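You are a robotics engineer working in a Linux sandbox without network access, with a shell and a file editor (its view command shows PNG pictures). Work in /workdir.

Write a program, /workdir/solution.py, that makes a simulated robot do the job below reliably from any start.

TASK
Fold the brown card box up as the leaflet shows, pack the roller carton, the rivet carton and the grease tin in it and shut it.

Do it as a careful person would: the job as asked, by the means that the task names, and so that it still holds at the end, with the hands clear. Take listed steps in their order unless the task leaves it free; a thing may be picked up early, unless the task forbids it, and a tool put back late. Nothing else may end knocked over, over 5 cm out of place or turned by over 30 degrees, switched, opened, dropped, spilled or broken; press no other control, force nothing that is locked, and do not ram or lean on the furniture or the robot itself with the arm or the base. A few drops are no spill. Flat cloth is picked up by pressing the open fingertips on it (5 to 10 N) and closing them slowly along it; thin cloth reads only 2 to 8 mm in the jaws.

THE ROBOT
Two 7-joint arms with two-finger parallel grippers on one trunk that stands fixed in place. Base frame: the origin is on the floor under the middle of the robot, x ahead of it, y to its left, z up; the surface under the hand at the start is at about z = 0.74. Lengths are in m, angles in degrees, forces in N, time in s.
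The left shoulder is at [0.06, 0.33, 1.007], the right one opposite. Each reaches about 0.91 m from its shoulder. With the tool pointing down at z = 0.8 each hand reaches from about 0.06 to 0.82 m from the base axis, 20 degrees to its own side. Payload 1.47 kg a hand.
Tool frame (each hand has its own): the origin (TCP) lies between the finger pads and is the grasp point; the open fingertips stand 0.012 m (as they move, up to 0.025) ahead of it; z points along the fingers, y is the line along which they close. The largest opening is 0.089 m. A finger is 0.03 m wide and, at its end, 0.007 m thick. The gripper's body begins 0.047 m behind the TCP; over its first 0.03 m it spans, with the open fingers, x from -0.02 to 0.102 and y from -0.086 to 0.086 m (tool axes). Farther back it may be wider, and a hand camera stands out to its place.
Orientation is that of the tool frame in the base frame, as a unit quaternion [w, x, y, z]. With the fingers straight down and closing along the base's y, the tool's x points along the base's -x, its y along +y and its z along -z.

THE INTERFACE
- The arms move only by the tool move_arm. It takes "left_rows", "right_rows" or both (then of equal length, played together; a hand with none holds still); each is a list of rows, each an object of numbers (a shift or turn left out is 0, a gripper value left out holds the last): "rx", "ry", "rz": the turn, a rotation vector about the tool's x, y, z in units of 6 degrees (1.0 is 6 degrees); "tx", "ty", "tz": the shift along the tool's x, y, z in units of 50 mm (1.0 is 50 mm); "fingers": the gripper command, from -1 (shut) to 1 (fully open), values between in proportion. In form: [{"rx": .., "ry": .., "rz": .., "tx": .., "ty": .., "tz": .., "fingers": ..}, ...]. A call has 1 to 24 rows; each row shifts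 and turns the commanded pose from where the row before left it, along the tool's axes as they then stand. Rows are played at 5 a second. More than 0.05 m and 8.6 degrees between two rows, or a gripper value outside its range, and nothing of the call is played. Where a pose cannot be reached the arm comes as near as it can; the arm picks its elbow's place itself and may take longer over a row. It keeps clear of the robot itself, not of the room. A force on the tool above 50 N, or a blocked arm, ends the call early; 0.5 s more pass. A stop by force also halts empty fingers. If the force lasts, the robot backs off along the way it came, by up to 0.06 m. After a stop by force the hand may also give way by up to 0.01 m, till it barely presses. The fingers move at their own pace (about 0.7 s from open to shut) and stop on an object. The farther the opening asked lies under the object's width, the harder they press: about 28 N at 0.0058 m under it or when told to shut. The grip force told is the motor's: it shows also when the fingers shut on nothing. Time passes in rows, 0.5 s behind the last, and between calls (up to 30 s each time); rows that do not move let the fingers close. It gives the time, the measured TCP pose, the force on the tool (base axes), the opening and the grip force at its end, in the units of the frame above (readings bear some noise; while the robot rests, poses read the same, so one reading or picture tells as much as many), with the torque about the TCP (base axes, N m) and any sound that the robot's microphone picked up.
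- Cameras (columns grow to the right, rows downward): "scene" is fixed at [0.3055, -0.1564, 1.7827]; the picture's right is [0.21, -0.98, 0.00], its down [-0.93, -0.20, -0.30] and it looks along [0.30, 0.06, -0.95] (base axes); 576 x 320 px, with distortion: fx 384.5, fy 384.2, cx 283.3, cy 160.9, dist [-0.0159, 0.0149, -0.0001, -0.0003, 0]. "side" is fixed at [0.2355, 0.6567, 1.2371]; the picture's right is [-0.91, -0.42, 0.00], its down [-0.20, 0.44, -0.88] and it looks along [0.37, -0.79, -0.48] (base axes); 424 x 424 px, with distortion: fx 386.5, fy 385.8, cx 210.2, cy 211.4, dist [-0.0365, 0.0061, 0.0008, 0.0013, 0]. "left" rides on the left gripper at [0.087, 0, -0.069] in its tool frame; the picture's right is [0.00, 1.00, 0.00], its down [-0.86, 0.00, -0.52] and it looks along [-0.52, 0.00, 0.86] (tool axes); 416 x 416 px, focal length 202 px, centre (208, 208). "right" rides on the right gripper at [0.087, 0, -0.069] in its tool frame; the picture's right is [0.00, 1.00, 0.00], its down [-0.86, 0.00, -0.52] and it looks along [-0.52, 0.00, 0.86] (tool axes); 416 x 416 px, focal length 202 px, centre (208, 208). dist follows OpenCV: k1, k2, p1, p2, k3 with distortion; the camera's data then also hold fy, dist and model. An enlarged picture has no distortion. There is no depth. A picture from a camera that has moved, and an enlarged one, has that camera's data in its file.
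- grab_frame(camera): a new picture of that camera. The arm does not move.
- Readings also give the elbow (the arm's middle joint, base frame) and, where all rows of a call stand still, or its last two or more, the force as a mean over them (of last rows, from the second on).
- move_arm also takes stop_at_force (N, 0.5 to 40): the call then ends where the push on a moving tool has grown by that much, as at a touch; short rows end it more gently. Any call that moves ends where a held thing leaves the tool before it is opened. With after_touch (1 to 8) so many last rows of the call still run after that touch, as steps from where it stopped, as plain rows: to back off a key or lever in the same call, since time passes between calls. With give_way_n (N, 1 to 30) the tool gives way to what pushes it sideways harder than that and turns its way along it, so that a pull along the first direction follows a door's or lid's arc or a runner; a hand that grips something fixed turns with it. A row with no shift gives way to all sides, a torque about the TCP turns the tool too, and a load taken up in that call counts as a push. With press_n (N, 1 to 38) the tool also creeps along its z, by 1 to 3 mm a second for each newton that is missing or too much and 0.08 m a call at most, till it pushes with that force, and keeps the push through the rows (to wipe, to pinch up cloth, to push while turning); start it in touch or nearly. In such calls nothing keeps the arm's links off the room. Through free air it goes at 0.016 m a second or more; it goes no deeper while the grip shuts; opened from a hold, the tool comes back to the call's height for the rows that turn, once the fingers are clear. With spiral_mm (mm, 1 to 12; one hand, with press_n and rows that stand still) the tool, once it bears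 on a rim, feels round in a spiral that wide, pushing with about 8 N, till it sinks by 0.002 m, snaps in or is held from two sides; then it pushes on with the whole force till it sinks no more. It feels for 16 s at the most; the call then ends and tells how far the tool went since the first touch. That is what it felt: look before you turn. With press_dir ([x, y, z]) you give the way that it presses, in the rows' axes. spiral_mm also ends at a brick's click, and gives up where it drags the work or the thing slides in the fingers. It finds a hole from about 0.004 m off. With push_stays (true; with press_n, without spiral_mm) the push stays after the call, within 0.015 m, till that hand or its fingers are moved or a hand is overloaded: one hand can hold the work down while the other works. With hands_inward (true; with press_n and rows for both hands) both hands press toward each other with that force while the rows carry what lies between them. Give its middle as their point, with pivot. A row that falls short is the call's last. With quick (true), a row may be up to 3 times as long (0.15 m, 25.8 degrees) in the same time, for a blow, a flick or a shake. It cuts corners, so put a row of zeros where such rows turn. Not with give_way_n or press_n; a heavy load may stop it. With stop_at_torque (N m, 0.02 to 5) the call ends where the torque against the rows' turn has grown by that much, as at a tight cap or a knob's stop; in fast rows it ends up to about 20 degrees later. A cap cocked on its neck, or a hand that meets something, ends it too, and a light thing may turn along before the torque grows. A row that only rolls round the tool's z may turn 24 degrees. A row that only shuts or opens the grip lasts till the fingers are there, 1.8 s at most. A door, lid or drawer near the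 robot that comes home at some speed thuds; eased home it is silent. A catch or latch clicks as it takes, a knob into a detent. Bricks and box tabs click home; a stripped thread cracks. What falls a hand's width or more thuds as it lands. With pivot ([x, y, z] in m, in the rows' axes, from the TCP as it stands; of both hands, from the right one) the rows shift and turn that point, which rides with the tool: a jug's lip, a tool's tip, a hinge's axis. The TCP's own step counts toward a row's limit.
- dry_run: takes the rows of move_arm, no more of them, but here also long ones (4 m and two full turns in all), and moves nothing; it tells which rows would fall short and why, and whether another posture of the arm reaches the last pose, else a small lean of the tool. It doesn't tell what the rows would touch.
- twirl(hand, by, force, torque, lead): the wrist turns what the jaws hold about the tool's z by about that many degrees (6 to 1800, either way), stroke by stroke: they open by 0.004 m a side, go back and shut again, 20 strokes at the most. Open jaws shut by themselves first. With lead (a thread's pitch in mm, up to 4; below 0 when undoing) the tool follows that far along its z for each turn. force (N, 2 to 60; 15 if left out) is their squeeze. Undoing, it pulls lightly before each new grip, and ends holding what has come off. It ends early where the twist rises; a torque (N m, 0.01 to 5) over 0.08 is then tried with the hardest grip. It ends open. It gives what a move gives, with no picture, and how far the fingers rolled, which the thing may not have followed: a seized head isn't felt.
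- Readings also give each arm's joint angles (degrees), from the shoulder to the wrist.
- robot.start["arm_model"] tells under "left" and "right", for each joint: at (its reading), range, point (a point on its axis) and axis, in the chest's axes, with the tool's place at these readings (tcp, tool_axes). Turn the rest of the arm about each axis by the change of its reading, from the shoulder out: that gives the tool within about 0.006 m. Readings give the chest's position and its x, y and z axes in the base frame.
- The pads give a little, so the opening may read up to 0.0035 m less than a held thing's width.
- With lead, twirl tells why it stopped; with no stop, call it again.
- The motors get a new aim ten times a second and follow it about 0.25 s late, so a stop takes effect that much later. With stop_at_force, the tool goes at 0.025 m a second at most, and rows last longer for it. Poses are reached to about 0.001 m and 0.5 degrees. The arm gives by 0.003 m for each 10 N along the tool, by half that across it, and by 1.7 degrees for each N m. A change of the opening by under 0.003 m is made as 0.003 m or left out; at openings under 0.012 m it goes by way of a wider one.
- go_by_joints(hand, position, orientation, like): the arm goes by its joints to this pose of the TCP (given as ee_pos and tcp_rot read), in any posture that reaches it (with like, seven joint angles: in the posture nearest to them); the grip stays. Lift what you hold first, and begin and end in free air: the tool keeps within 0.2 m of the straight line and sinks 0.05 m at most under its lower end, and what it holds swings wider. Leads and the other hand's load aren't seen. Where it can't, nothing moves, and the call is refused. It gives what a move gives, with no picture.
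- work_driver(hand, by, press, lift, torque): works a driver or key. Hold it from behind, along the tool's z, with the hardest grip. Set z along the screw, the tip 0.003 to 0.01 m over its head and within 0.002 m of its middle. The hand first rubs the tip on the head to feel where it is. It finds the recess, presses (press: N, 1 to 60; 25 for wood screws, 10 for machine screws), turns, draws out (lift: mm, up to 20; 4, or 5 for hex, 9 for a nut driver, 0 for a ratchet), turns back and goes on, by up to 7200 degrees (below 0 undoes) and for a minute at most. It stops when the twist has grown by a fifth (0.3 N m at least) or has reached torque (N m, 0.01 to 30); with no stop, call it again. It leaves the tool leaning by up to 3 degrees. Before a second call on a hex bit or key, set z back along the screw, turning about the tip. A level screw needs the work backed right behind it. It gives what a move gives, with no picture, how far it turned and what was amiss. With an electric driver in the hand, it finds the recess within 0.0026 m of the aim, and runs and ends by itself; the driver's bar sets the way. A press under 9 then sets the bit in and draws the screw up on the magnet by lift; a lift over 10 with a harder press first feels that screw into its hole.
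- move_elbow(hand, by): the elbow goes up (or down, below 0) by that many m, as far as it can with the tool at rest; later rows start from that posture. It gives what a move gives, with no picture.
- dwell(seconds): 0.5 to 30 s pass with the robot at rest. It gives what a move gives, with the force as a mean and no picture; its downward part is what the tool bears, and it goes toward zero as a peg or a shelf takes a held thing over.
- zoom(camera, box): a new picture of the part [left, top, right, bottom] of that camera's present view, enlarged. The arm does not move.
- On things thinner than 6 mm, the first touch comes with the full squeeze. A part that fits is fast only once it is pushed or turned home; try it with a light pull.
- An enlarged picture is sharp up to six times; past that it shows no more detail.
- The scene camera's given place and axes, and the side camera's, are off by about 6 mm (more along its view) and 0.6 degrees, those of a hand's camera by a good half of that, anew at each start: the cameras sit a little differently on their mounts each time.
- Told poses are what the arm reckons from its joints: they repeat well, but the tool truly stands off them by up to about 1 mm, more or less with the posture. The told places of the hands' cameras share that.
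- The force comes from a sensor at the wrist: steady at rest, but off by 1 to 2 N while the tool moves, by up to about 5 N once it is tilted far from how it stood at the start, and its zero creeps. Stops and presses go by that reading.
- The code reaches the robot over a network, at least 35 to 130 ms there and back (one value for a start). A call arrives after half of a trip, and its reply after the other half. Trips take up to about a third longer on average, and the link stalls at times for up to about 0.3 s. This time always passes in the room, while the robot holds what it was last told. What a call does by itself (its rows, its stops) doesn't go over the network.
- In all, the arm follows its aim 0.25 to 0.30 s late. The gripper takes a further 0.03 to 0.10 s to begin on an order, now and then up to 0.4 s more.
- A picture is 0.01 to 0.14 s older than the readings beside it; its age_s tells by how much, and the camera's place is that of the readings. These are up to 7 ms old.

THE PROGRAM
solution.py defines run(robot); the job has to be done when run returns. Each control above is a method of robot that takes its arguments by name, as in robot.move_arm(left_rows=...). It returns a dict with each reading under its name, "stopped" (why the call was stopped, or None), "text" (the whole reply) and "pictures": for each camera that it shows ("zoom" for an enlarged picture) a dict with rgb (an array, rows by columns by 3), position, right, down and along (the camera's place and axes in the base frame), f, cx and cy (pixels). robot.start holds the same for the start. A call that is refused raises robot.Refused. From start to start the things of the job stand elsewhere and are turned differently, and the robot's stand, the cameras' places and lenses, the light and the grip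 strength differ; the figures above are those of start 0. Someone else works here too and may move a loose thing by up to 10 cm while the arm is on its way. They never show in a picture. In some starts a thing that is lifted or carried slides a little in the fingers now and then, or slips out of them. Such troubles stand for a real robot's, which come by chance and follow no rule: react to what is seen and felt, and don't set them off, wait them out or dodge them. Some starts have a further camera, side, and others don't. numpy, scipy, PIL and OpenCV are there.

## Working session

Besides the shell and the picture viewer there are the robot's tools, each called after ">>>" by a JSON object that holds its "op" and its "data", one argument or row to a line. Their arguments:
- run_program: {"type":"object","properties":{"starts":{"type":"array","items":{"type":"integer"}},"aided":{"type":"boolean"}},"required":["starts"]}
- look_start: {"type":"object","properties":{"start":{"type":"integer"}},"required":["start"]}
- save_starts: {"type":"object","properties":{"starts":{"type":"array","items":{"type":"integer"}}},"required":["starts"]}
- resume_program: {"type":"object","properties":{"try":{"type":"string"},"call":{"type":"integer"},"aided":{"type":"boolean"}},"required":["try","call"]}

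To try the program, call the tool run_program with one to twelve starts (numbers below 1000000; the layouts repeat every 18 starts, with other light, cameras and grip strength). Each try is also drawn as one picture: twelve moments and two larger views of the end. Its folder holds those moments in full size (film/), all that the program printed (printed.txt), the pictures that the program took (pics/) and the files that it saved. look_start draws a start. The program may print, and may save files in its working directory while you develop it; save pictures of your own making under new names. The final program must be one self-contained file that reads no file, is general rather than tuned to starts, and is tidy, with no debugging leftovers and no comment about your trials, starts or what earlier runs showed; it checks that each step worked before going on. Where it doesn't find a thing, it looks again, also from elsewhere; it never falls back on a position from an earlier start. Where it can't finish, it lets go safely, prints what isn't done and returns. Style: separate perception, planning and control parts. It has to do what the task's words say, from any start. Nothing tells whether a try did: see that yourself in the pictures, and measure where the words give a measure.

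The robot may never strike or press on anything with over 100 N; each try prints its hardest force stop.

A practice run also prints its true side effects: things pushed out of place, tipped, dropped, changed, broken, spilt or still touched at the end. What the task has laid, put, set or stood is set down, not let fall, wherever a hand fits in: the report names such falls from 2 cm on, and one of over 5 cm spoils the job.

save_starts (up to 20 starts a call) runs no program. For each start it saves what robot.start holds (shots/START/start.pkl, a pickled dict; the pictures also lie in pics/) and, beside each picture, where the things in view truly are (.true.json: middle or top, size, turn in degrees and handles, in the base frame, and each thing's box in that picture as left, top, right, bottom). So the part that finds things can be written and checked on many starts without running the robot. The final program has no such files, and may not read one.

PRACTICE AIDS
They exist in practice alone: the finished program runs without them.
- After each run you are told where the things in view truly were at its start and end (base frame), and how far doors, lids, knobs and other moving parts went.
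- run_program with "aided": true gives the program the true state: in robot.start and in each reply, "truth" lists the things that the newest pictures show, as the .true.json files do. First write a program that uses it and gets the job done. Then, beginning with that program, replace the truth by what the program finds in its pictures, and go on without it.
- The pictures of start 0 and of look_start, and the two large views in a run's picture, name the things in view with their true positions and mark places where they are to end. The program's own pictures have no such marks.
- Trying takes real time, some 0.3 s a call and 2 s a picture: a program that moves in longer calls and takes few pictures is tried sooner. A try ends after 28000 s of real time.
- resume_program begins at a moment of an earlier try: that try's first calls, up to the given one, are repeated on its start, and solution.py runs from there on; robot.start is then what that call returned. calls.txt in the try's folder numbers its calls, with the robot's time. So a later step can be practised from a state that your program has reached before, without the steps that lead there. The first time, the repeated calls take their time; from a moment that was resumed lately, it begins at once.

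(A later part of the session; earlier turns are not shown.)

View /workdir/v/leaf.png

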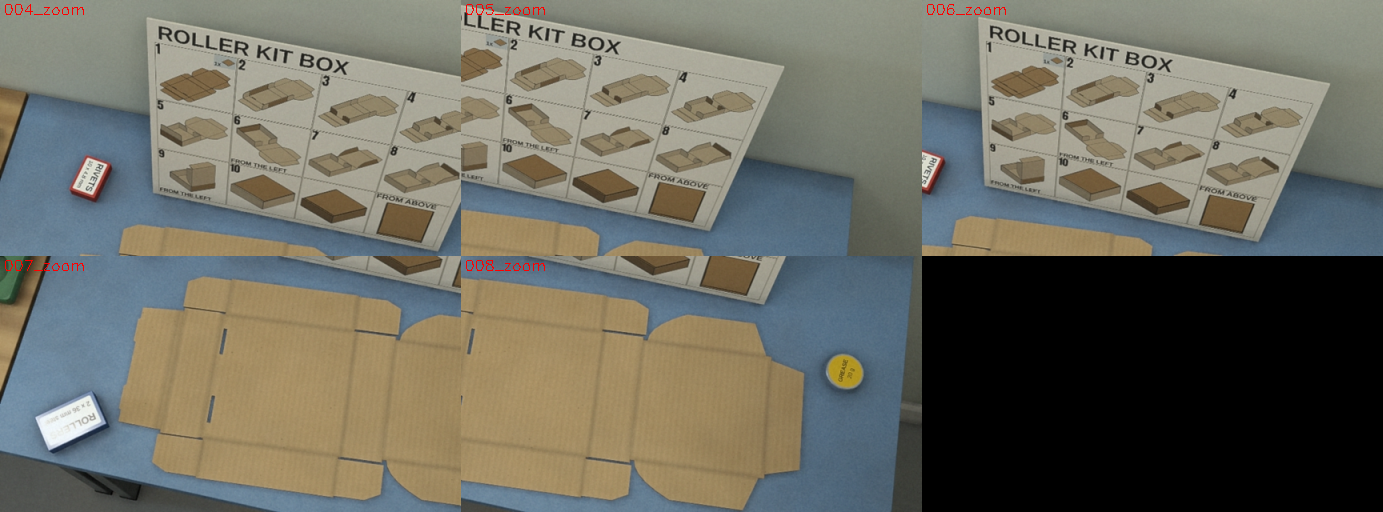

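>>> {"op": "run_program", "data": {
  "starts": [251,252,253,254,255,256,257,258,259,260,264,265]
}}

```text
start 251: the program ran to its end; ended at 962 s after 561 calls; force stops 0; side effects: none; picture: runs/065_start251/film.png
truly, at the start (base frame, m): brown card box middle [0.564, 0.074, 0.741], turned 173.0 degrees; roller carton middle [0.493, 0.349, 0.75], turned 32.0 degrees; brown card box inside top [0.564, 0.072, 0.743], turned 173.0 degrees; rivet carton middle [0.677, 0.382, 0.748], turned 156.0 degrees; grease tin middle [0.605, -0.34, 0.748], turned -31.0 degrees; brown card box right lid wing middle [0.433, -0.146, 0.741], turned to 0.0 degrees (shut 90.0, open 0.0); brown card box lid middle [0.535, -0.156, 0.741], turned to 0.0 degrees (shut 90.0, open 0.0); brown card box right back ear middle [0.437, -0.029, 0.741], turned to 0.0 degrees (shut 90.0, open 0.0); brown card box lid flap middle [0.522, -0.263, 0.741], turned to 0.0 degrees (shut 90.0, open 0.0); brown card box back wall middle [0.549, -0.043, 0.741], turned to -0.0 degrees (shut 90.0, open 0.0); brown card box right front ear middle [0.466, 0.205, 0.741], turned to -0.0 degrees (shut 90.0, open 0.0); brown card box left lid wing middle [0.637, -0.172, 0.741], turned to 0.0 degrees (shut 90.0, open 0.0); brown card box inner wall middle [0.586, 0.25, 0.741], turned to -0.0 degrees (shut 90.0, open 0.0); brown card box wall top middle [0.582, 0.221, 0.741], turned to -0.0 degrees (shut 90.0, open 0.0); brown card box right side middle [0.452, 0.088, 0.741], turned to -0.0 degrees (shut 90.0, open 0.0); brown card box left back ear middle [0.662, -0.057, 0.741], turned to 0.0 degrees (shut 90.0, open 0.0)
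truly, at the end (base frame, m): brown card box middle [0.544, 0.075, 0.741], turned -180.0 degrees; roller carton middle [0.517, 0.036, 0.753], turned 0.0 degrees; brown card box inside top [0.544, 0.074, 0.743], turned -180.0 degrees; rivet carton middle [0.511, 0.108, 0.751], turned -180.0 degrees; grease tin middle [0.585, 0.093, 0.751], turned -2.0 degrees; brown card box wall top middle [0.544, 0.164, 0.795], turned to 83.3 degrees (shut 90.0, open 0.0); brown card box lid flap middle [0.544, 0.156, 0.773], turned to 87.5 degrees (shut 90.0, open 0.0); brown card box front wall middle [0.544, 0.167, 0.768], turned to 89.5 degrees (shut 90.0, open 0.0); brown card box inner wall middle [0.544, 0.16, 0.769], turned to 95.8 degrees (shut 90.0, open 0.0); brown card box lid middle [0.544, 0.068, 0.795], turned to 92.2 degrees (shut 90.0, open 0.0); brown card box left front ear middle [0.601, 0.164, 0.768], turned to 89.6 degrees (shut 90.0, open 0.0); brown card box right front ear middle [0.487, 0.164, 0.768], turned to 89.6 degrees (shut 90.0, open 0.0); brown card box left lid wing middle [0.624, 0.072, 0.774], turned to 97.1 degrees (shut 90.0, open 0.0); brown card box right lid wing middle [0.465, 0.071, 0.774], turned to 97.4 degrees (shut 90.0, open 0.0); brown card box back wall middle [0.545, -0.017, 0.768], turned to 87.6 degrees (shut 90.0, open 0.0); brown card box left side middle [0.631, 0.076, 0.768], turned to 89.5 degrees (shut 90.0, open 0.0)
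truly, parts that move: brown card box right lid wing turns from 90 (shut) to 0 (open) degrees: 0 at the start, -4.1 to 162.7 on the way, 97.4 at the end; brown card box lid turns from 90 (shut) to 0 (open) degrees: 0 at the start, -0.8 to 92.2 on the way, 92.2 at the end; brown card box right back ear turns from 90 (shut) to 0 (open) degrees: 0 at the start, -42.6 to 152.2 on the way, 88.2 at the end; brown card box lid flap turns from 90 (shut) to 0 (open) degrees: 0 at the start, 0 to 131.4 on the way, 87.5 at the end; brown card box back wall turns from 90 (shut) to 0 (open) degrees: -0 at the start, -0.1 to 90.5 on the way, 87.6 at the end; brown card box right front ear turns from 90 (shut) to 0 (open) degrees: -0 at the start, -42.7 to 151.8 on the way, 89.6 at the end; brown card box left lid wing turns from 90 (shut) to 0 (open) degrees: 0 at the start, 0 to 163.1 on the way, 97.1 at the end; brown card box inner wall turns from 90 (shut) to 0 (open) degrees: -0 at the start, -1.1 to 104.8 on the way, 95.8 at the end
The box is folded, packed and shut.

start 252: the program ran to its end; ended at 1032 s after 571 calls; force stops 0; side effects: none; picture: runs/065_start252/film.png
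truly, at the start (base frame, m): brown card box middle [0.591, -0.059, 0.741], turned -176.0 degrees; roller carton middle [0.48, 0.193, 0.75], turned 129.0 degrees; brown card box inside top [0.591, -0.061, 0.743], turned -176.0 degrees; rivet carton middle [0.772, 0.164, 0.748], turned 171.0 degrees; grease tin middle [0.692, -0.465, 0.748], turned -8.0 degrees; brown card box right back ear middle [0.487, -0.185, 0.741], turned to 0.0 degrees (shut 90.0, open 0.0); brown card box right front ear middle [0.469, 0.05, 0.741], turned to -0.0 degrees (shut 90.0, open 0.0); brown card box right side middle [0.478, -0.068, 0.741], turned to 0.0 degrees (shut 90.0, open 0.0); brown card box right lid wing middle [0.506, -0.301, 0.741], turned to 0.0 degrees (shut 90.0, open 0.0); brown card box inner wall middle [0.577, 0.118, 0.741], turned to -0.0 degrees (shut 90.0, open 0.0); brown card box wall top middle [0.58, 0.089, 0.741], turned to -0.0 degrees (shut 90.0, open 0.0); brown card box back wall middle [0.599, -0.177, 0.741], turned to -0.0 degrees (shut 90.0, open 0.0); brown card box front wall middle [0.582, 0.059, 0.741], turned to -0.0 degrees (shut 90.0, open 0.0); brown card box lid middle [0.608, -0.29, 0.741], turned to 0.0 degrees (shut 90.0, open 0.0); brown card box left front ear middle [0.695, 0.066, 0.741], turned to -0.0 degrees (shut 90.0, open 0.0); brown card box lid flap middle [0.616, -0.398, 0.741], turned to 0.0 degrees (shut 90.0, open 0.0)
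truly, at the end (base frame, m): brown card box middle [0.535, -0.018, 0.741], turned 180.0 degrees; roller carton middle [0.511, -0.059, 0.753], turned 180.0 degrees; brown card box inside top [0.535, -0.02, 0.743], turned 180.0 degrees; rivet carton middle [0.502, 0.014, 0.751], turned -180.0 degrees; grease tin middle [0.579, 0.0, 0.751], turned -8.0 degrees; brown card box wall top middle [0.535, 0.071, 0.795], turned to 84.6 degrees (shut 90.0, open 0.0); brown card box lid flap middle [0.535, 0.062, 0.772], turned to 87.3 degrees (shut 90.0, open 0.0); brown card box front wall middle [0.535, 0.074, 0.768], turned to 89.5 degrees (shut 90.0, open 0.0); brown card box inner wall middle [0.535, 0.067, 0.769], turned to 94.6 degrees (shut 90.0, open 0.0); brown card box right front ear middle [0.478, 0.07, 0.768], turned to 89.6 degrees (shut 90.0, open 0.0); brown card box lid middle [0.535, -0.025, 0.794], turned to 92.4 degrees (shut 90.0, open 0.0); brown card box left front ear middle [0.593, 0.07, 0.768], turned to 89.6 degrees (shut 90.0, open 0.0); brown card box right lid wing middle [0.455, -0.022, 0.774], turned to 95.7 degrees (shut 90.0, open 0.0); brown card box left lid wing middle [0.614, -0.022, 0.774], turned to 97.9 degrees (shut 90.0, open 0.0); brown card box right side middle [0.449, -0.018, 0.768], turned to 89.5 degrees (shut 90.0, open 0.0); brown card box back wall middle [0.535, -0.111, 0.768], turned to 87.6 degrees (shut 90.0, open 0.0)
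truly, parts that move: brown card box right back ear turns from 90 (shut) to 0 (open) degrees: 0 at the start, -28.6 to 153.1 on the way, 89 at the end; brown card box right front ear turns from 90 (shut) to 0 (open) degrees: -0 at the start, -28.7 to 153.9 on the way, 89.6 at the end; brown card box right side turns from 90 (shut) to 0 (open) degrees: 0 at the start, -0.3 to 147 on the way, 89.5 at the end; brown card box right lid wing turns from 90 (shut) to 0 (open) degrees: 0 at the start, -0.2 to 160 on the way, 95.7 at the end; brown card box inner wall turns from 90 (shut) to 0 (open) degrees: -0 at the start, -1.3 to 108.7 on the way, 94.6 at the end; brown card box wall top turns from 90 (shut) to 0 (open) degrees: -0 at the start, -0 to 152.8 on the way, 84.6 at the end; brown card box back wall turns from 90 (shut) to 0 (open) degrees: -0 at the start, -0.3 to 87.6 on the way, 87.6 at the end; brown card box front wall turns from 90 (shut) to 0 (open) degrees: -0 at the start, -0.1 to 89.9 on the way, 89.5 at the end
The box is folded, packed and shut.

start 253: the program ran to its end; ended at 1032 s after 577 calls; force stops 0; side effects: none; picture: runs/065_start253/film.png
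truly, at the start (base frame, m): brown card box middle [0.563, -0.026, 0.741], turned 170.0 degrees; roller carton middle [0.571, 0.241, 0.75], turned -168.0 degrees; brown card box inside top [0.563, -0.028, 0.743], turned 170.0 degrees; rivet carton middle [0.468, 0.246, 0.748], turned -22.0 degrees; grease tin middle [0.745, -0.481, 0.748], turned 49.0 degrees; brown card box right front ear middle [0.473, 0.11, 0.741], turned to -0.0 degrees (shut 90.0, open 0.0); brown card box right lid wing middle [0.419, -0.239, 0.741], turned to 0.0 degrees (shut 90.0, open 0.0); brown card box right back ear middle [0.431, -0.122, 0.741], turned to 0.0 degrees (shut 90.0, open 0.0); brown card box lid middle [0.521, -0.254, 0.741], turned to 0.0 degrees (shut 90.0, open 0.0); brown card box inner wall middle [0.595, 0.148, 0.741], turned to -0.0 degrees (shut 90.0, open 0.0); brown card box wall top middle [0.59, 0.119, 0.741], turned to -0.0 degrees (shut 90.0, open 0.0); brown card box front wall middle [0.584, 0.09, 0.741], turned to -0.0 degrees (shut 90.0, open 0.0); brown card box back wall middle [0.542, -0.143, 0.741], turned to -0.0 degrees (shut 90.0, open 0.0); brown card box right side middle [0.452, -0.006, 0.741], turned to -0.0 degrees (shut 90.0, open 0.0); brown card box lid flap middle [0.502, -0.36, 0.741], turned to 0.0 degrees (shut 90.0, open 0.0); brown card box left lid wing middle [0.622, -0.276, 0.741], turned to 0.0 degrees (shut 90.0, open 0.0)
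truly, at the end (base frame, m): brown card box middle [0.584, 0.053, 0.741], turned 180.0 degrees; roller carton middle [0.556, 0.012, 0.753], turned 180.0 degrees; brown card box inside top [0.584, 0.051, 0.743], turned 180.0 degrees; rivet carton middle [0.55, 0.085, 0.751], turned -1.0 degrees; grease tin middle [0.623, 0.072, 0.751], turned 48.0 degrees; brown card box wall top middle [0.585, 0.141, 0.795], turned to 86.0 degrees (shut 90.0, open 0.0); brown card box lid flap middle [0.585, 0.133, 0.774], turned to 87.7 degrees (shut 90.0, open 0.0); brown card box front wall middle [0.585, 0.144, 0.768], turned to 89.5 degrees (shut 90.0, open 0.0); brown card box inner wall middle [0.585, 0.137, 0.769], turned to 93.2 degrees (shut 90.0, open 0.0); brown card box lid middle [0.584, 0.045, 0.795], turned to 92.0 degrees (shut 90.0, open 0.0); brown card box right front ear middle [0.527, 0.142, 0.768], turned to 89.6 degrees (shut 90.0, open 0.0); brown card box left front ear middle [0.642, 0.141, 0.768], turned to 89.6 degrees (shut 90.0, open 0.0); brown card box right lid wing middle [0.504, 0.05, 0.774], turned to 95.5 degrees (shut 90.0, open 0.0); brown card box left lid wing middle [0.663, 0.048, 0.774], turned to 97.9 degrees (shut 90.0, open 0.0); brown card box right side middle [0.497, 0.053, 0.768], turned to 89.7 degrees (shut 90.0, open 0.0); brown card box left side middle [0.67, 0.052, 0.768], turned to 89.9 degrees (shut 90.0, open 0.0)
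truly, parts that move: brown card box right front ear turns from 90 (shut) to 0 (open) degrees: -0 at the start, -27.4 to 152.8 on the way, 89.6 at the end; brown card box right lid wing turns from 90 (shut) to 0 (open) degrees: 0 at the start, 0 to 160.4 on the way, 95.5 at the end; brown card box right back ear turns from 90 (shut) to 0 (open) degrees: 0 at the start, -27.4 to 153.8 on the way, 89.7 at the end; brown card box lid turns from 90 (shut) to 0 (open) degrees: 0 at the start, -0.8 to 92 on the way, 92 at the end; brown card box inner wall turns from 90 (shut) to 0 (open) degrees: -0 at the start, -0 to 107.8 on the way, 93.2 at the end; brown card box wall top turns from 90 (shut) to 0 (open) degrees: -0 at the start, -0 to 152.1 on the way, 86 at the end; brown card box front wall turns from 90 (shut) to 0 (open) degrees: -0 at the start, -0.1 to 89.9 on the way, 89.5 at the end; brown card box back wall turns from 90 (shut) to 0 (open) degrees: -0 at the start, -0.1 to 16.5 on the way, 16.5 at the end
The box is folded, packed and shut.

start 254: the program ran to its end; ended at 1019 s after 606 calls; force stops 0; side effects: none; picture: runs/065_start254/film.png
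truly, at the start (base frame, m): brown card box middle [0.586, -0.012, 0.741], turned 162.0 degrees; roller carton middle [0.554, 0.317, 0.75], turned -94.0 degrees; brown card box inside top [0.586, -0.014, 0.743], turned 162.0 degrees; rivet carton middle [0.711, 0.253, 0.748], turned -131.0 degrees; grease tin middle [0.554, -0.423, 0.748], turned 154.0 degrees; brown card box right front ear middle [0.514, 0.134, 0.741], turned to -0.0 degrees (shut 90.0, open 0.0); brown card box right side middle [0.479, 0.022, 0.741], turned to 0.0 degrees (shut 90.0, open 0.0); brown card box right lid wing middle [0.417, -0.204, 0.741], turned to 0.0 degrees (shut 90.0, open 0.0); brown card box front wall middle [0.622, 0.101, 0.741], turned to -0.0 degrees (shut 90.0, open 0.0); brown card box wall top middle [0.631, 0.129, 0.741], turned to -0.0 degrees (shut 90.0, open 0.0); brown card box inner wall middle [0.64, 0.157, 0.741], turned to -0.0 degrees (shut 90.0, open 0.0); brown card box lid middle [0.516, -0.232, 0.741], turned to 0.0 degrees (shut 90.0, open 0.0); brown card box right back ear middle [0.443, -0.09, 0.741], turned to 0.0 degrees (shut 90.0, open 0.0); brown card box lid flap middle [0.483, -0.336, 0.741], turned to 0.0 degrees (shut 90.0, open 0.0); brown card box back wall middle [0.55, -0.125, 0.741], turned to -0.0 degrees (shut 90.0, open 0.0); brown card box left lid wing middle [0.613, -0.267, 0.741], turned to 0.0 degrees (shut 90.0, open 0.0)
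truly, at the end (base frame, m): brown card box middle [0.542, 0.015, 0.741], turned -179.0 degrees; roller carton middle [0.513, -0.024, 0.753], turned -179.0 degrees; brown card box inside top [0.542, 0.013, 0.743], turned -179.0 degrees; rivet carton middle [0.505, 0.048, 0.751], turned -179.0 degrees; grease tin middle [0.582, 0.033, 0.751], turned 154.0 degrees; brown card box wall top middle [0.541, 0.103, 0.795], turned to 83.1 degrees (shut 90.0, open 0.0); brown card box lid flap middle [0.541, 0.095, 0.771], turned to 87.1 degrees (shut 90.0, open 0.0); brown card box front wall middle [0.541, 0.106, 0.768], turned to 89.5 degrees (shut 90.0, open 0.0); brown card box inner wall middle [0.541, 0.099, 0.769], turned to 96.1 degrees (shut 90.0, open 0.0); brown card box lid middle [0.542, 0.007, 0.794], turned to 92.7 degrees (shut 90.0, open 0.0); brown card box left front ear middle [0.598, 0.104, 0.768], turned to 89.6 degrees (shut 90.0, open 0.0); brown card box right front ear middle [0.484, 0.102, 0.768], turned to 89.6 degrees (shut 90.0, open 0.0); brown card box left lid wing middle [0.621, 0.012, 0.773], turned to 98.4 degrees (shut 90.0, open 0.0); brown card box right lid wing middle [0.462, 0.01, 0.773], turned to 95.5 degrees (shut 90.0, open 0.0); brown card box back wall middle [0.543, -0.078, 0.768], turned to 87.7 degrees (shut 90.0, open 0.0); brown card box left side middle [0.628, 0.016, 0.768], turned to 89.7 degrees (shut 90.0, open 0.0)
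truly, parts that move: brown card box right front ear turns from 90 (shut) to 0 (open) degrees: -0 at the start, -34.9 to 152.2 on the way, 89.6 at the end; brown card box right side turns from 90 (shut) to 0 (open) degrees: 0 at the start, -0.1 to 148.4 on the way, 89.8 at the end; brown card box right lid wing turns from 90 (shut) to 0 (open) degrees: 0 at the start, -2.9 to 161 on the way, 95.5 at the end; brown card box front wall turns from 90 (shut) to 0 (open) degrees: -0 at the start, -0.1 to 89.8 on the way, 89.5 at the end; brown card box wall top turns from 90 (shut) to 0 (open) degrees: -0 at the start, -0 to 152.3 on the way, 83.1 at the end; brown card box inner wall turns from 90 (shut) to 0 (open) degrees: -0 at the start, -1 to 106.3 on the way, 96.1 at the end; brown card box lid turns from 90 (shut) to 0 (open) degrees: 0 at the start, -0.7 to 92.7 on the way, 92.7 at the end; brown card box right back ear turns from 90 (shut) to 0 (open) degrees: 0 at the start, -34.8 to 152.7 on the way, 89.2 at the end
The box is folded, packed and shut.

start 255: the program ran to its end; ended at 986 s after 584 calls; force stops 0; side effects: none; picture: runs/065_start255/film.png
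truly, at the start (base frame, m): brown card box middle [0.653, 0.03, 0.741], turned 164.0 degrees; roller carton middle [0.587, 0.374, 0.75], turned -108.0 degrees; brown card box inside top [0.653, 0.028, 0.743], turned 164.0 degrees; rivet carton middle [0.758, 0.27, 0.748], turned 171.0 degrees; grease tin middle [0.597, -0.39, 0.748], turned 170.0 degrees; brown card box right lid wing middle [0.49, -0.168, 0.741], turned to 0.0 degrees (shut 90.0, open 0.0); brown card box right back ear middle [0.512, -0.052, 0.741], turned to 0.0 degrees (shut 90.0, open 0.0); brown card box right front ear middle [0.576, 0.174, 0.741], turned to -0.0 degrees (shut 90.0, open 0.0); brown card box lid middle [0.59, -0.193, 0.741], turned to 0.0 degrees (shut 90.0, open 0.0); brown card box back wall middle [0.621, -0.084, 0.741], turned to -0.0 degrees (shut 90.0, open 0.0); brown card box lid flap middle [0.561, -0.297, 0.741], turned to 0.0 degrees (shut 90.0, open 0.0); brown card box right side middle [0.544, 0.061, 0.741], turned to 0.0 degrees (shut 90.0, open 0.0); brown card box inner wall middle [0.702, 0.201, 0.741], turned to -0.0 degrees (shut 90.0, open 0.0); brown card box wall top middle [0.694, 0.173, 0.741], turned to -0.0 degrees (shut 90.0, open 0.0); brown card box front wall middle [0.685, 0.144, 0.741], turned to -0.0 degrees (shut 90.0, open 0.0); brown card box left lid wing middle [0.688, -0.224, 0.741], turned to 0.0 degrees (shut 90.0, open 0.0)
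truly, at the end (base frame, m): brown card box middle [0.591, 0.029, 0.741], turned -179.0 degrees; roller carton middle [0.567, -0.012, 0.753], turned -179.0 degrees; brown card box inside top [0.591, 0.027, 0.743], turned -179.0 degrees; rivet carton middle [0.557, 0.062, 0.751], turned -180.0 degrees; grease tin middle [0.634, 0.046, 0.751], turned 125.0 degrees; brown card box wall top middle [0.59, 0.118, 0.795], turned to 85.0 degrees (shut 90.0, open 0.0); brown card box lid flap middle [0.59, 0.109, 0.771], turned to 87.0 degrees (shut 90.0, open 0.0); brown card box front wall middle [0.59, 0.121, 0.768], turned to 89.5 degrees (shut 90.0, open 0.0); brown card box inner wall middle [0.59, 0.114, 0.769], turned to 94.2 degrees (shut 90.0, open 0.0); brown card box lid middle [0.591, 0.022, 0.794], turned to 92.8 degrees (shut 90.0, open 0.0); brown card box left front ear middle [0.648, 0.118, 0.768], turned to 89.6 degrees (shut 90.0, open 0.0); brown card box right front ear middle [0.533, 0.117, 0.768], turned to 89.6 degrees (shut 90.0, open 0.0); brown card box left lid wing middle [0.671, 0.026, 0.773], turned to 97.0 degrees (shut 90.0, open 0.0); brown card box right lid wing middle [0.511, 0.025, 0.773], turned to 95.3 degrees (shut 90.0, open 0.0); brown card box left side middle [0.678, 0.03, 0.768], turned to 89.5 degrees (shut 90.0, open 0.0); brown card box right side middle [0.504, 0.028, 0.768], turned to 89.5 degrees (shut 90.0, open 0.0)
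truly, parts that move: brown card box right lid wing turns from 90 (shut) to 0 (open) degrees: 0 at the start, -5.2 to 159.4 on the way, 95.3 at the end; brown card box right back ear turns from 90 (shut) to 0 (open) degrees: 0 at the start, -27.9 to 151.2 on the way, 88.2 at the end; brown card box right front ear turns from 90 (shut) to 0 (open) degrees: -0 at the start, -27.9 to 150.1 on the way, 89.6 at the end; brown card box lid turns from 90 (shut) to 0 (open) degrees: 0 at the start, -0.7 to 92.8 on the way, 92.8 at the end; brown card box back wall turns from 90 (shut) to 0 (open) degrees: -0 at the start, -0.1 to 90.5 on the way, 90.4 at the end; brown card box lid flap turns from 90 (shut) to 0 (open) degrees: 0 at the start, 0 to 130.5 on the way, 87 at the end; brown card box right side turns from 90 (shut) to 0 (open) degrees: 0 at the start, -3.9 to 146.8 on the way, 89.5 at the end; brown card box inner wall turns from 90 (shut) to 0 (open) degrees: -0 at the start, -0.9 to 106.5 on the way, 94.2 at the end
The box is folded, packed and shut.

start 256: the program ran to its end; ended at 1050 s after 583 calls; force stops 0; side effects: none; picture: runs/065_start256/film.png
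truly, at the start (base frame, m): brown card box middle [0.616, 0.008, 0.741], turned 167.0 degrees; roller carton middle [0.711, 0.331, 0.75], turned -157.0 degrees; brown card box inside top [0.615, 0.006, 0.743], turned 167.0 degrees; rivet carton middle [0.557, 0.284, 0.748], turned 154.0 degrees; grease tin middle [0.635, -0.375, 0.748], turned 122.0 degrees; brown card box right lid wing middle [0.464, -0.199, 0.741], turned to 0.0 degrees (shut 90.0, open 0.0); brown card box right back ear middle [0.48, -0.082, 0.741], turned to 0.0 degrees (shut 90.0, open 0.0); brown card box lid middle [0.565, -0.218, 0.741], turned to 0.0 degrees (shut 90.0, open 0.0); brown card box back wall middle [0.59, -0.108, 0.741], turned to -0.0 degrees (shut 90.0, open 0.0); brown card box right front ear middle [0.531, 0.147, 0.741], turned to -0.0 degrees (shut 90.0, open 0.0); brown card box right side middle [0.505, 0.032, 0.741], turned to -0.0 degrees (shut 90.0, open 0.0); brown card box lid flap middle [0.541, -0.324, 0.741], turned to 0.0 degrees (shut 90.0, open 0.0); brown card box left lid wing middle [0.665, -0.244, 0.741], turned to 0.0 degrees (shut 90.0, open 0.0); brown card box left back ear middle [0.7, -0.132, 0.741], turned to 0.0 degrees (shut 90.0, open 0.0); brown card box inner wall middle [0.655, 0.181, 0.741], turned to -0.0 degrees (shut 90.0, open 0.0); brown card box wall top middle [0.648, 0.152, 0.741], turned to -0.0 degrees (shut 90.0, open 0.0)
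truly, at the end (base frame, m): brown card box middle [0.587, 0.045, 0.741], turned -179.0 degrees; roller carton middle [0.563, 0.005, 0.753], turned -180.0 degrees; brown card box inside top [0.587, 0.043, 0.743], turned -179.0 degrees; rivet carton middle [0.555, 0.077, 0.751], turned -179.0 degrees; grease tin middle [0.625, 0.062, 0.751], turned 123.0 degrees; brown card box wall top middle [0.586, 0.133, 0.795], turned to 83.6 degrees (shut 90.0, open 0.0); brown card box lid flap middle [0.586, 0.125, 0.774], turned to 87.7 degrees (shut 90.0, open 0.0); brown card box front wall middle [0.586, 0.137, 0.768], turned to 89.5 degrees (shut 90.0, open 0.0); brown card box inner wall middle [0.586, 0.13, 0.769], turned to 95.6 degrees (shut 90.0, open 0.0); brown card box lid middle [0.587, 0.038, 0.795], turned to 92.0 degrees (shut 90.0, open 0.0); brown card box left front ear middle [0.643, 0.134, 0.768], turned to 89.6 degrees (shut 90.0, open 0.0); brown card box right front ear middle [0.528, 0.133, 0.768], turned to 89.6 degrees (shut 90.0, open 0.0); brown card box left lid wing middle [0.666, 0.042, 0.774], turned to 97.7 degrees (shut 90.0, open 0.0); brown card box right lid wing middle [0.507, 0.04, 0.774], turned to 95.3 degrees (shut 90.0, open 0.0); brown card box left side middle [0.673, 0.046, 0.768], turned to 89.5 degrees (shut 90.0, open 0.0); brown card box back wall middle [0.588, -0.048, 0.768], turned to 87.6 degrees (shut 90.0, open 0.0)
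truly, parts that move: brown card box right lid wing turns from 90 (shut) to 0 (open) degrees: 0 at the start, -4.2 to 160.2 on the way, 95.3 at the end; brown card box right back ear turns from 90 (shut) to 0 (open) degrees: 0 at the start, -28.4 to 152.8 on the way, 89 at the end; brown card box lid turns from 90 (shut) to 0 (open) degrees: 0 at the start, -0.7 to 92.2 on the way, 92 at the end; brown card box back wall turns from 90 (shut) to 0 (open) degrees: -0 at the start, -0.2 to 90.5 on the way, 87.6 at the end; brown card box right front ear turns from 90 (shut) to 0 (open) degrees: -0 at the start, -28.5 to 151.2 on the way, 89.6 at the end; brown card box right side turns from 90 (shut) to 0 (open) degrees: -0 at the start, -3.4 to 147 on the way, 89.5 at the end; brown card box lid flap turns from 90 (shut) to 0 (open) degrees: 0 at the start, 0 to 131.3 on the way, 87.7 at the end; brown card box left lid wing turns from 90 (shut) to 0 (open) degrees: 0 at the start, 0 to 163.5 on the way, 97.7 at the end
The box is folded, packed and shut.

start 257: the program ran to its end; ended at 987 s after 570 calls; force stops 0; side effects: none; picture: runs/065_start257/film.png
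truly, at the start (base frame, m): brown card box middle [0.597, 0.117, 0.741], turned -174.0 degrees; roller carton middle [0.753, 0.33, 0.75], turned -77.0 degrees; brown card box inside top [0.598, 0.115, 0.743], turned -174.0 degrees; rivet carton middle [0.657, 0.366, 0.748], turned -15.0 degrees; grease tin middle [0.74, -0.352, 0.748], turned -153.0 degrees; brown card box inner wall middle [0.579, 0.294, 0.741], turned to -0.0 degrees (shut 90.0, open 0.0); brown card box wall top middle [0.582, 0.264, 0.741], turned to -0.0 degrees (shut 90.0, open 0.0); brown card box front wall middle [0.585, 0.235, 0.741], turned to -0.0 degrees (shut 90.0, open 0.0); brown card box right front ear middle [0.473, 0.222, 0.741], turned to -0.0 degrees (shut 90.0, open 0.0); brown card box left front ear middle [0.697, 0.246, 0.741], turned to -0.0 degrees (shut 90.0, open 0.0); brown card box right lid wing middle [0.52, -0.127, 0.741], turned to 0.0 degrees (shut 90.0, open 0.0); brown card box right back ear middle [0.498, -0.012, 0.741], turned to 0.0 degrees (shut 90.0, open 0.0); green tray middle [0.723, 0.567, 0.752], turned -90.0 degrees; brown card box lid middle [0.622, -0.113, 0.741], turned to 0.0 degrees (shut 90.0, open 0.0); brown card box right side middle [0.485, 0.105, 0.741], turned to 0.0 degrees (shut 90.0, open 0.0); brown card box back wall middle [0.61, 0.0, 0.741], turned to -0.0 degrees (shut 90.0, open 0.0)
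truly, at the end (base frame, m): brown card box middle [0.538, 0.012, 0.741], turned 179.0 degrees; roller carton middle [0.51, -0.021, 0.753], turned -1.0 degrees; brown card box inside top [0.538, 0.011, 0.743], turned 179.0 degrees; rivet carton middle [0.502, 0.043, 0.751], turned -1.0 degrees; grease tin middle [0.58, 0.03, 0.751], turned 162.0 degrees; brown card box wall top middle [0.539, 0.101, 0.795], turned to 87.2 degrees (shut 90.0, open 0.0); brown card box lid flap middle [0.539, 0.092, 0.771], turned to 87.1 degrees (shut 90.0, open 0.0); brown card box front wall middle [0.539, 0.104, 0.768], turned to 89.5 degrees (shut 90.0, open 0.0); brown card box inner wall middle [0.539, 0.097, 0.769], turned to 92.0 degrees (shut 90.0, open 0.0); brown card box right front ear middle [0.482, 0.101, 0.768], turned to 89.6 degrees (shut 90.0, open 0.0); brown card box lid middle [0.538, 0.005, 0.794], turned to 92.7 degrees (shut 90.0, open 0.0); brown card box left front ear middle [0.597, 0.1, 0.768], turned to 89.6 degrees (shut 90.0, open 0.0); brown card box right lid wing middle [0.458, 0.01, 0.773], turned to 95.4 degrees (shut 90.0, open 0.0); brown card box left lid wing middle [0.618, 0.007, 0.773], turned to 96.5 degrees (shut 90.0, open 0.0); brown card box right side middle [0.452, 0.013, 0.768], turned to 89.9 degrees (shut 90.0, open 0.0); brown card box back wall middle [0.537, -0.08, 0.768], turned to 87.7 degrees (shut 90.0, open 0.0)
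truly, parts that move: brown card box inner wall turns from 90 (shut) to 0 (open) degrees: -0 at the start, -1.6 to 108.3 on the way, 92 at the end; brown card box wall top turns from 90 (shut) to 0 (open) degrees: -0 at the start, -0 to 153.4 on the way, 87.2 at the end; brown card box front wall turns from 90 (shut) to 0 (open) degrees: -0 at the start, -0.1 to 90.5 on the way, 89.5 at the end; brown card box right front ear turns from 90 (shut) to 0 (open) degrees: -0 at the start, -27.9 to 153.6 on the way, 89.6 at the end; brown card box left front ear turns from 90 (shut) to 0 (open) degrees: -0 at the start, -27.9 to 152.4 on the way, 89.6 at the end; brown card box right lid wing turns from 90 (shut) to 0 (open) degrees: 0 at the start, -0.2 to 159.4 on the way, 95.4 at the end; brown card box right back ear turns from 90 (shut) to 0 (open) degrees: 0 at the start, -27.9 to 152.8 on the way, 90 at the end; brown card box lid turns from 90 (shut) to 0 (open) degrees: 0 at the start, -0.7 to 92.7 on the way, 92.7 at the end
The box is folded, packed and shut.

start 258: the program ran to its end; ended at 948 s after 565 calls; force stops 0; side effects: none; picture: runs/065_start258/film.png
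truly, at the start (base frame, m): brown card box middle [0.522, 0.143, 0.741], turned 160.0 degrees; roller carton middle [0.455, 0.441, 0.75], turned -111.0 degrees; brown card box inside top [0.522, 0.141, 0.743], turned 160.0 degrees; rivet carton middle [0.564, 0.414, 0.748], turned -178.0 degrees; grease tin middle [0.668, -0.229, 0.748], turned -26.0 degrees; brown card box back wall middle [0.482, 0.032, 0.741], turned to -0.0 degrees (shut 90.0, open 0.0); brown card box lid middle [0.444, -0.075, 0.741], turned to 0.0 degrees (shut 90.0, open 0.0); brown card box right back ear middle [0.376, 0.071, 0.741], turned to 0.0 degrees (shut 90.0, open 0.0); brown card box right lid wing middle [0.346, -0.043, 0.741], turned to 0.0 degrees (shut 90.0, open 0.0); brown card box left back ear middle [0.589, -0.006, 0.741], turned to 0.0 degrees (shut 90.0, open 0.0); brown card box left lid wing middle [0.539, -0.113, 0.741], turned to 0.0 degrees (shut 90.0, open 0.0); brown card box right side middle [0.416, 0.181, 0.741], turned to -0.0 degrees (shut 90.0, open 0.0); brown card box lid flap middle [0.407, -0.177, 0.741], turned to 0.0 degrees (shut 90.0, open 0.0); brown card box right front ear middle [0.456, 0.292, 0.741], turned to -0.0 degrees (shut 90.0, open 0.0); brown card box left side middle [0.629, 0.105, 0.741], turned to -0.0 degrees (shut 90.0, open 0.0); leaflet middle [0.784, 0.025, 0.887], turned -90.0 degrees
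truly, at the end (base frame, m): brown card box middle [0.487, 0.104, 0.741], turned 179.0 degrees; roller carton middle [0.463, 0.064, 0.753], turned 180.0 degrees; brown card box inside top [0.487, 0.102, 0.743], turned 179.0 degrees; rivet carton middle [0.454, 0.137, 0.751], turned 179.0 degrees; grease tin middle [0.528, 0.122, 0.751], turned -26.0 degrees; brown card box wall top middle [0.488, 0.192, 0.795], turned to 86.4 degrees (shut 90.0, open 0.0); brown card box lid flap middle [0.488, 0.184, 0.774], turned to 87.8 degrees (shut 90.0, open 0.0); brown card box front wall middle [0.488, 0.195, 0.768], turned to 89.5 degrees (shut 90.0, open 0.0); brown card box inner wall middle [0.488, 0.188, 0.769], turned to 92.8 degrees (shut 90.0, open 0.0); brown card box lid middle [0.487, 0.096, 0.795], turned to 91.9 degrees (shut 90.0, open 0.0); brown card box right front ear middle [0.431, 0.193, 0.768], turned to 89.6 degrees (shut 90.0, open 0.0); brown card box left front ear middle [0.546, 0.191, 0.768], turned to 89.6 degrees (shut 90.0, open 0.0); brown card box right lid wing middle [0.407, 0.101, 0.774], turned to 95.8 degrees (shut 90.0, open 0.0); brown card box left lid wing middle [0.567, 0.099, 0.775], turned to 97.1 degrees (shut 90.0, open 0.0); brown card box right side middle [0.401, 0.105, 0.768], turned to 89.5 degrees (shut 90.0, open 0.0); brown card box left side middle [0.574, 0.103, 0.768], turned to 89.5 degrees (shut 90.0, open 0.0)
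truly, parts that move: brown card box back wall turns from 90 (shut) to 0 (open) degrees: -0 at the start, -0.1 to 90.5 on the way, 87.6 at the end; brown card box lid turns from 90 (shut) to 0 (open) degrees: 0 at the start, -0.9 to 91.9 on the way, 91.9 at the end; brown card box right back ear turns from 90 (shut) to 0 (open) degrees: 0 at the start, -27.9 to 152.9 on the way, 89 at the end; brown card box right lid wing turns from 90 (shut) to 0 (open) degrees: 0 at the start, -0.2 to 159.9 on the way, 95.8 at the end; brown card box left back ear turns from 90 (shut) to 0 (open) degrees: 0 at the start, -27.9 to 153.2 on the way, 89.6 at the end; brown card box left lid wing turns from 90 (shut) to 0 (open) degrees: 0 at the start, 0 to 162.2 on the way, 97.1 at the end; brown card box right side turns from 90 (shut) to 0 (open) degrees: -0 at the start, -0 to 146.9 on the way, 89.5 at the end; brown card box lid flap turns from 90 (shut) to 0 (open) degrees: 0 at the start, 0 to 132.5 on the way, 87.8 at the end
The box is folded, packed and shut.

start 259: the program ran to its end; ended at 1038 s after 586 calls; force stops 0; side effects: none; picture: runs/065_start259/film.png
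truly, at the start (base frame, m): brown card box middle [0.548, -0.013, 0.741], turned 169.0 degrees; roller carton middle [0.545, 0.273, 0.75], turned 78.0 degrees; brown card box inside top [0.548, -0.015, 0.743], turned 169.0 degrees; rivet carton middle [0.694, 0.266, 0.748], turned -127.0 degrees; grease tin middle [0.457, -0.44, 0.748], turned 136.0 degrees; brown card box lid middle [0.505, -0.24, 0.741], turned to 0.0 degrees (shut 90.0, open 0.0); brown card box back wall middle [0.526, -0.129, 0.741], turned to -0.0 degrees (shut 90.0, open 0.0); brown card box left lid wing middle [0.605, -0.263, 0.741], turned to 0.0 degrees (shut 90.0, open 0.0); brown card box right lid wing middle [0.403, -0.224, 0.741], turned to 0.0 degrees (shut 90.0, open 0.0); brown card box left back ear middle [0.637, -0.15, 0.741], turned to 0.0 degrees (shut 90.0, open 0.0); brown card box right back ear middle [0.415, -0.107, 0.741], turned to 0.0 degrees (shut 90.0, open 0.0); brown card box lid flap middle [0.484, -0.347, 0.741], turned to 0.0 degrees (shut 90.0, open 0.0); leaflet middle [0.784, -0.075, 0.887], turned -90.0 degrees; brown card box left side middle [0.659, -0.035, 0.741], turned to 0.0 degrees (shut 90.0, open 0.0); brown card box right side middle [0.437, 0.008, 0.741], turned to 0.0 degrees (shut 90.0, open 0.0); brown card box right front ear middle [0.459, 0.124, 0.741], turned to -0.0 degrees (shut 90.0, open 0.0)
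truly, at the end (base frame, m): brown card box middle [0.488, -0.017, 0.741], turned 179.0 degrees; roller carton middle [0.462, -0.058, 0.753], turned -1.0 degrees; brown card box inside top [0.488, -0.019, 0.743], turned 179.0 degrees; rivet carton middle [0.454, 0.017, 0.751], turned 179.0 degrees; grease tin middle [0.528, 0.0, 0.751], turned 135.0 degrees; brown card box wall top middle [0.49, 0.071, 0.795], turned to 86.5 degrees (shut 90.0, open 0.0); brown card box lid flap middle [0.489, 0.063, 0.774], turned to 87.8 degrees (shut 90.0, open 0.0); brown card box front wall middle [0.49, 0.075, 0.768], turned to 89.5 degrees (shut 90.0, open 0.0); brown card box inner wall middle [0.489, 0.068, 0.769], turned to 92.7 degrees (shut 90.0, open 0.0); brown card box lid middle [0.488, -0.024, 0.795], turned to 91.8 degrees (shut 90.0, open 0.0); brown card box right front ear middle [0.432, 0.072, 0.768], turned to 89.6 degrees (shut 90.0, open 0.0); brown card box left front ear middle [0.546, 0.07, 0.768], turned to 89.6 degrees (shut 90.0, open 0.0); brown card box right lid wing middle [0.409, -0.019, 0.775], turned to 97.8 degrees (shut 90.0, open 0.0); brown card box left lid wing middle [0.567, -0.022, 0.775], turned to 98.8 degrees (shut 90.0, open 0.0); brown card box back wall middle [0.486, -0.11, 0.768], turned to 87.6 degrees (shut 90.0, open 0.0); brown card box right side middle [0.401, -0.016, 0.768], turned to 89.8 degrees (shut 90.0, open 0.0)
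truly, parts that move: brown card box lid turns from 90 (shut) to 0 (open) degrees: 0 at the start, -0.7 to 91.8 on the way, 91.8 at the end; brown card box back wall turns from 90 (shut) to 0 (open) degrees: -0 at the start, -0.1 to 90.5 on the way, 87.6 at the end; brown card box left lid wing turns from 90 (shut) to 0 (open) degrees: 0 at the start, 0 to 164.8 on the way, 98.8 at the end; brown card box right lid wing turns from 90 (shut) to 0 (open) degrees: 0 at the start, -0.2 to 163.2 on the way, 97.8 at the end; brown card box left back ear turns from 90 (shut) to 0 (open) degrees: 0 at the start, -52.6 to 153.1 on the way, 89.3 at the end; brown card box right back ear turns from 90 (shut) to 0 (open) degrees: 0 at the start, -41.1 to 154 on the way, 89.8 at the end; brown card box lid flap turns from 90 (shut) to 0 (open) degrees: 0 at the start, 0 to 131.9 on the way, 87.8 at the end; brown card box left side turns from 90 (shut) to 0 (open) degrees: 0 at the start, 0 to 153.3 on the way, 90.4 at the end
The box is folded, packed and shut.

start 260: the program ran to its end; ended at 1017 s after 613 calls; force stops 0; side effects: none; picture: runs/065_start260/film.png
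truly, at the start (base frame, m): brown card box middle [0.499, 0.029, 0.741], turned 164.0 degrees; roller carton middle [0.412, 0.326, 0.75], turned -139.0 degrees; brown card box inside top [0.499, 0.027, 0.743], turned 164.0 degrees; rivet carton middle [0.61, 0.319, 0.748], turned 41.0 degrees; grease tin middle [0.568, -0.367, 0.748], turned -119.0 degrees; brown card box lid middle [0.436, -0.194, 0.741], turned to 0.0 degrees (shut 90.0, open 0.0); brown card box right front ear middle [0.422, 0.173, 0.741], turned to -0.0 degrees (shut 90.0, open 0.0); brown card box back wall middle [0.467, -0.085, 0.741], turned to -0.0 degrees (shut 90.0, open 0.0); brown card box right lid wing middle [0.337, -0.169, 0.741], turned to 0.0 degrees (shut 90.0, open 0.0); brown card box inner wall middle [0.547, 0.2, 0.741], turned to -0.0 degrees (shut 90.0, open 0.0); brown card box wall top middle [0.539, 0.171, 0.741], turned to -0.0 degrees (shut 90.0, open 0.0); brown card box left lid wing middle [0.534, -0.225, 0.741], turned to 0.0 degrees (shut 90.0, open 0.0); brown card box lid flap middle [0.407, -0.298, 0.741], turned to 0.0 degrees (shut 90.0, open 0.0); brown card box front wall middle [0.531, 0.143, 0.741], turned to -0.0 degrees (shut 90.0, open 0.0); brown card box right back ear middle [0.358, -0.054, 0.741], turned to 0.0 degrees (shut 90.0, open 0.0); brown card box left back ear middle [0.576, -0.115, 0.741], turned to 0.0 degrees (shut 90.0, open 0.0)
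truly, at the end (base frame, m): brown card box middle [0.489, 0.056, 0.741], turned -179.0 degrees; roller carton middle [0.462, 0.016, 0.753], turned 180.0 degrees; brown card box inside top [0.489, 0.055, 0.743], turned -179.0 degrees; rivet carton middle [0.453, 0.088, 0.751], turned 1.0 degrees; grease tin middle [0.529, 0.074, 0.751], turned -118.0 degrees; brown card box wall top middle [0.487, 0.145, 0.795], turned to 84.6 degrees (shut 90.0, open 0.0); brown card box lid flap middle [0.487, 0.137, 0.772], turned to 87.4 degrees (shut 90.0, open 0.0); brown card box front wall middle [0.487, 0.148, 0.768], turned to 89.5 degrees (shut 90.0, open 0.0); brown card box inner wall middle [0.487, 0.141, 0.769], turned to 94.6 degrees (shut 90.0, open 0.0); brown card box lid middle [0.489, 0.049, 0.794], turned to 92.4 degrees (shut 90.0, open 0.0); brown card box left front ear middle [0.544, 0.146, 0.768], turned to 89.6 degrees (shut 90.0, open 0.0); brown card box right front ear middle [0.43, 0.144, 0.768], turned to 89.6 degrees (shut 90.0, open 0.0); brown card box left lid wing middle [0.568, 0.054, 0.774], turned to 97.7 degrees (shut 90.0, open 0.0); brown card box right lid wing middle [0.408, 0.052, 0.774], turned to 94.8 degrees (shut 90.0, open 0.0); brown card box left side middle [0.575, 0.058, 0.768], turned to 89.9 degrees (shut 90.0, open 0.0); brown card box back wall middle [0.49, -0.036, 0.768], turned to 87.6 degrees (shut 90.0, open 0.0)
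truly, parts that move: brown card box lid turns from 90 (shut) to 0 (open) degrees: 0 at the start, -0.7 to 92.4 on the way, 92.4 at the end; brown card box right front ear turns from 90 (shut) to 0 (open) degrees: -0 at the start, -45.1 to 151.9 on the way, 89.6 at the end; brown card box back wall turns from 90 (shut) to 0 (open) degrees: -0 at the start, -0.2 to 87.6 on the way, 87.6 at the end; brown card box right lid wing turns from 90 (shut) to 0 (open) degrees: 0 at the start, 0 to 161.8 on the way, 94.8 at the end; brown card box inner wall turns from 90 (shut) to 0 (open) degrees: -0 at the start, -1.1 to 105.4 on the way, 94.6 at the end; brown card box wall top turns from 90 (shut) to 0 (open) degrees: -0 at the start, -0 to 151.8 on the way, 84.6 at the end; brown card box left lid wing turns from 90 (shut) to 0 (open) degrees: 0 at the start, 0 to 163.3 on the way, 97.7 at the end; brown card box lid flap turns from 90 (shut) to 0 (open) degrees: 0 at the start, 0 to 132.9 on the way, 87.4 at the end
pack the rivet carton: the grip on the rivet carton missed
pack the rivet carton: the rivet carton has been moved
The box is folded, packed and shut.

start 264: the program ran to its end; ended at 991 s after 584 calls; force stops 0; side effects: none; picture: runs/065_start264/film.png
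truly, at the start (base frame, m): brown card box middle [0.614, -0.085, 0.741], turned 179.0 degrees; roller carton middle [0.6, 0.165, 0.75], turned -119.0 degrees; brown card box inside top [0.614, -0.087, 0.743], turned 179.0 degrees; rivet carton middle [0.769, 0.136, 0.748], turned 139.0 degrees; grease tin middle [0.505, -0.524, 0.748], turned -43.0 degrees; brown card box right lid wing middle [0.506, -0.318, 0.741], turned to 0.0 degrees (shut 90.0, open 0.0); brown card box lid middle [0.609, -0.317, 0.741], turned to 0.0 degrees (shut 90.0, open 0.0); brown card box lid flap middle [0.606, -0.425, 0.741], turned to 0.0 degrees (shut 90.0, open 0.0); brown card box right back ear middle [0.499, -0.2, 0.741], turned to 0.0 degrees (shut 90.0, open 0.0); brown card box back wall middle [0.612, -0.204, 0.741], turned to -0.0 degrees (shut 90.0, open 0.0); brown card box left lid wing middle [0.712, -0.323, 0.741], turned to 0.0 degrees (shut 90.0, open 0.0); brown card box right front ear middle [0.504, 0.035, 0.741], turned to -0.0 degrees (shut 90.0, open 0.0); brown card box left back ear middle [0.725, -0.206, 0.741], turned to 0.0 degrees (shut 90.0, open 0.0); brown card box right side middle [0.501, -0.083, 0.741], turned to 0.0 degrees (shut 90.0, open 0.0); brown card box inner wall middle [0.618, 0.092, 0.741], turned to -0.0 degrees (shut 90.0, open 0.0); brown card box wall top middle [0.618, 0.063, 0.741], turned to -0.0 degrees (shut 90.0, open 0.0)
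truly, at the end (base frame, m): brown card box middle [0.584, 0.057, 0.741], turned -180.0 degrees; roller carton middle [0.559, 0.017, 0.753], turned -180.0 degrees; brown card box inside top [0.584, 0.055, 0.743], turned -180.0 degrees; rivet carton middle [0.55, 0.088, 0.751], turned -180.0 degrees; grease tin middle [0.623, 0.076, 0.751], turned -43.0 degrees; brown card box wall top middle [0.584, 0.145, 0.795], turned to 85.5 degrees (shut 90.0, open 0.0); brown card box lid flap middle [0.584, 0.137, 0.773], turned to 87.6 degrees (shut 90.0, open 0.0); brown card box front wall middle [0.584, 0.148, 0.768], turned to 89.5 degrees (shut 90.0, open 0.0); brown card box inner wall middle [0.584, 0.141, 0.769], turned to 93.7 degrees (shut 90.0, open 0.0); brown card box lid middle [0.584, 0.049, 0.795], turned to 92.2 degrees (shut 90.0, open 0.0); brown card box left front ear middle [0.641, 0.145, 0.768], turned to 89.6 degrees (shut 90.0, open 0.0); brown card box right front ear middle [0.527, 0.145, 0.768], turned to 89.6 degrees (shut 90.0, open 0.0); brown card box left lid wing middle [0.664, 0.053, 0.774], turned to 97.2 degrees (shut 90.0, open 0.0); brown card box right lid wing middle [0.504, 0.053, 0.774], turned to 95.0 degrees (shut 90.0, open 0.0); leaflet middle [0.833, -0.149, 0.887], turned -91.0 degrees; brown card box left side middle [0.671, 0.057, 0.768], turned to 89.5 degrees (shut 90.0, open 0.0)
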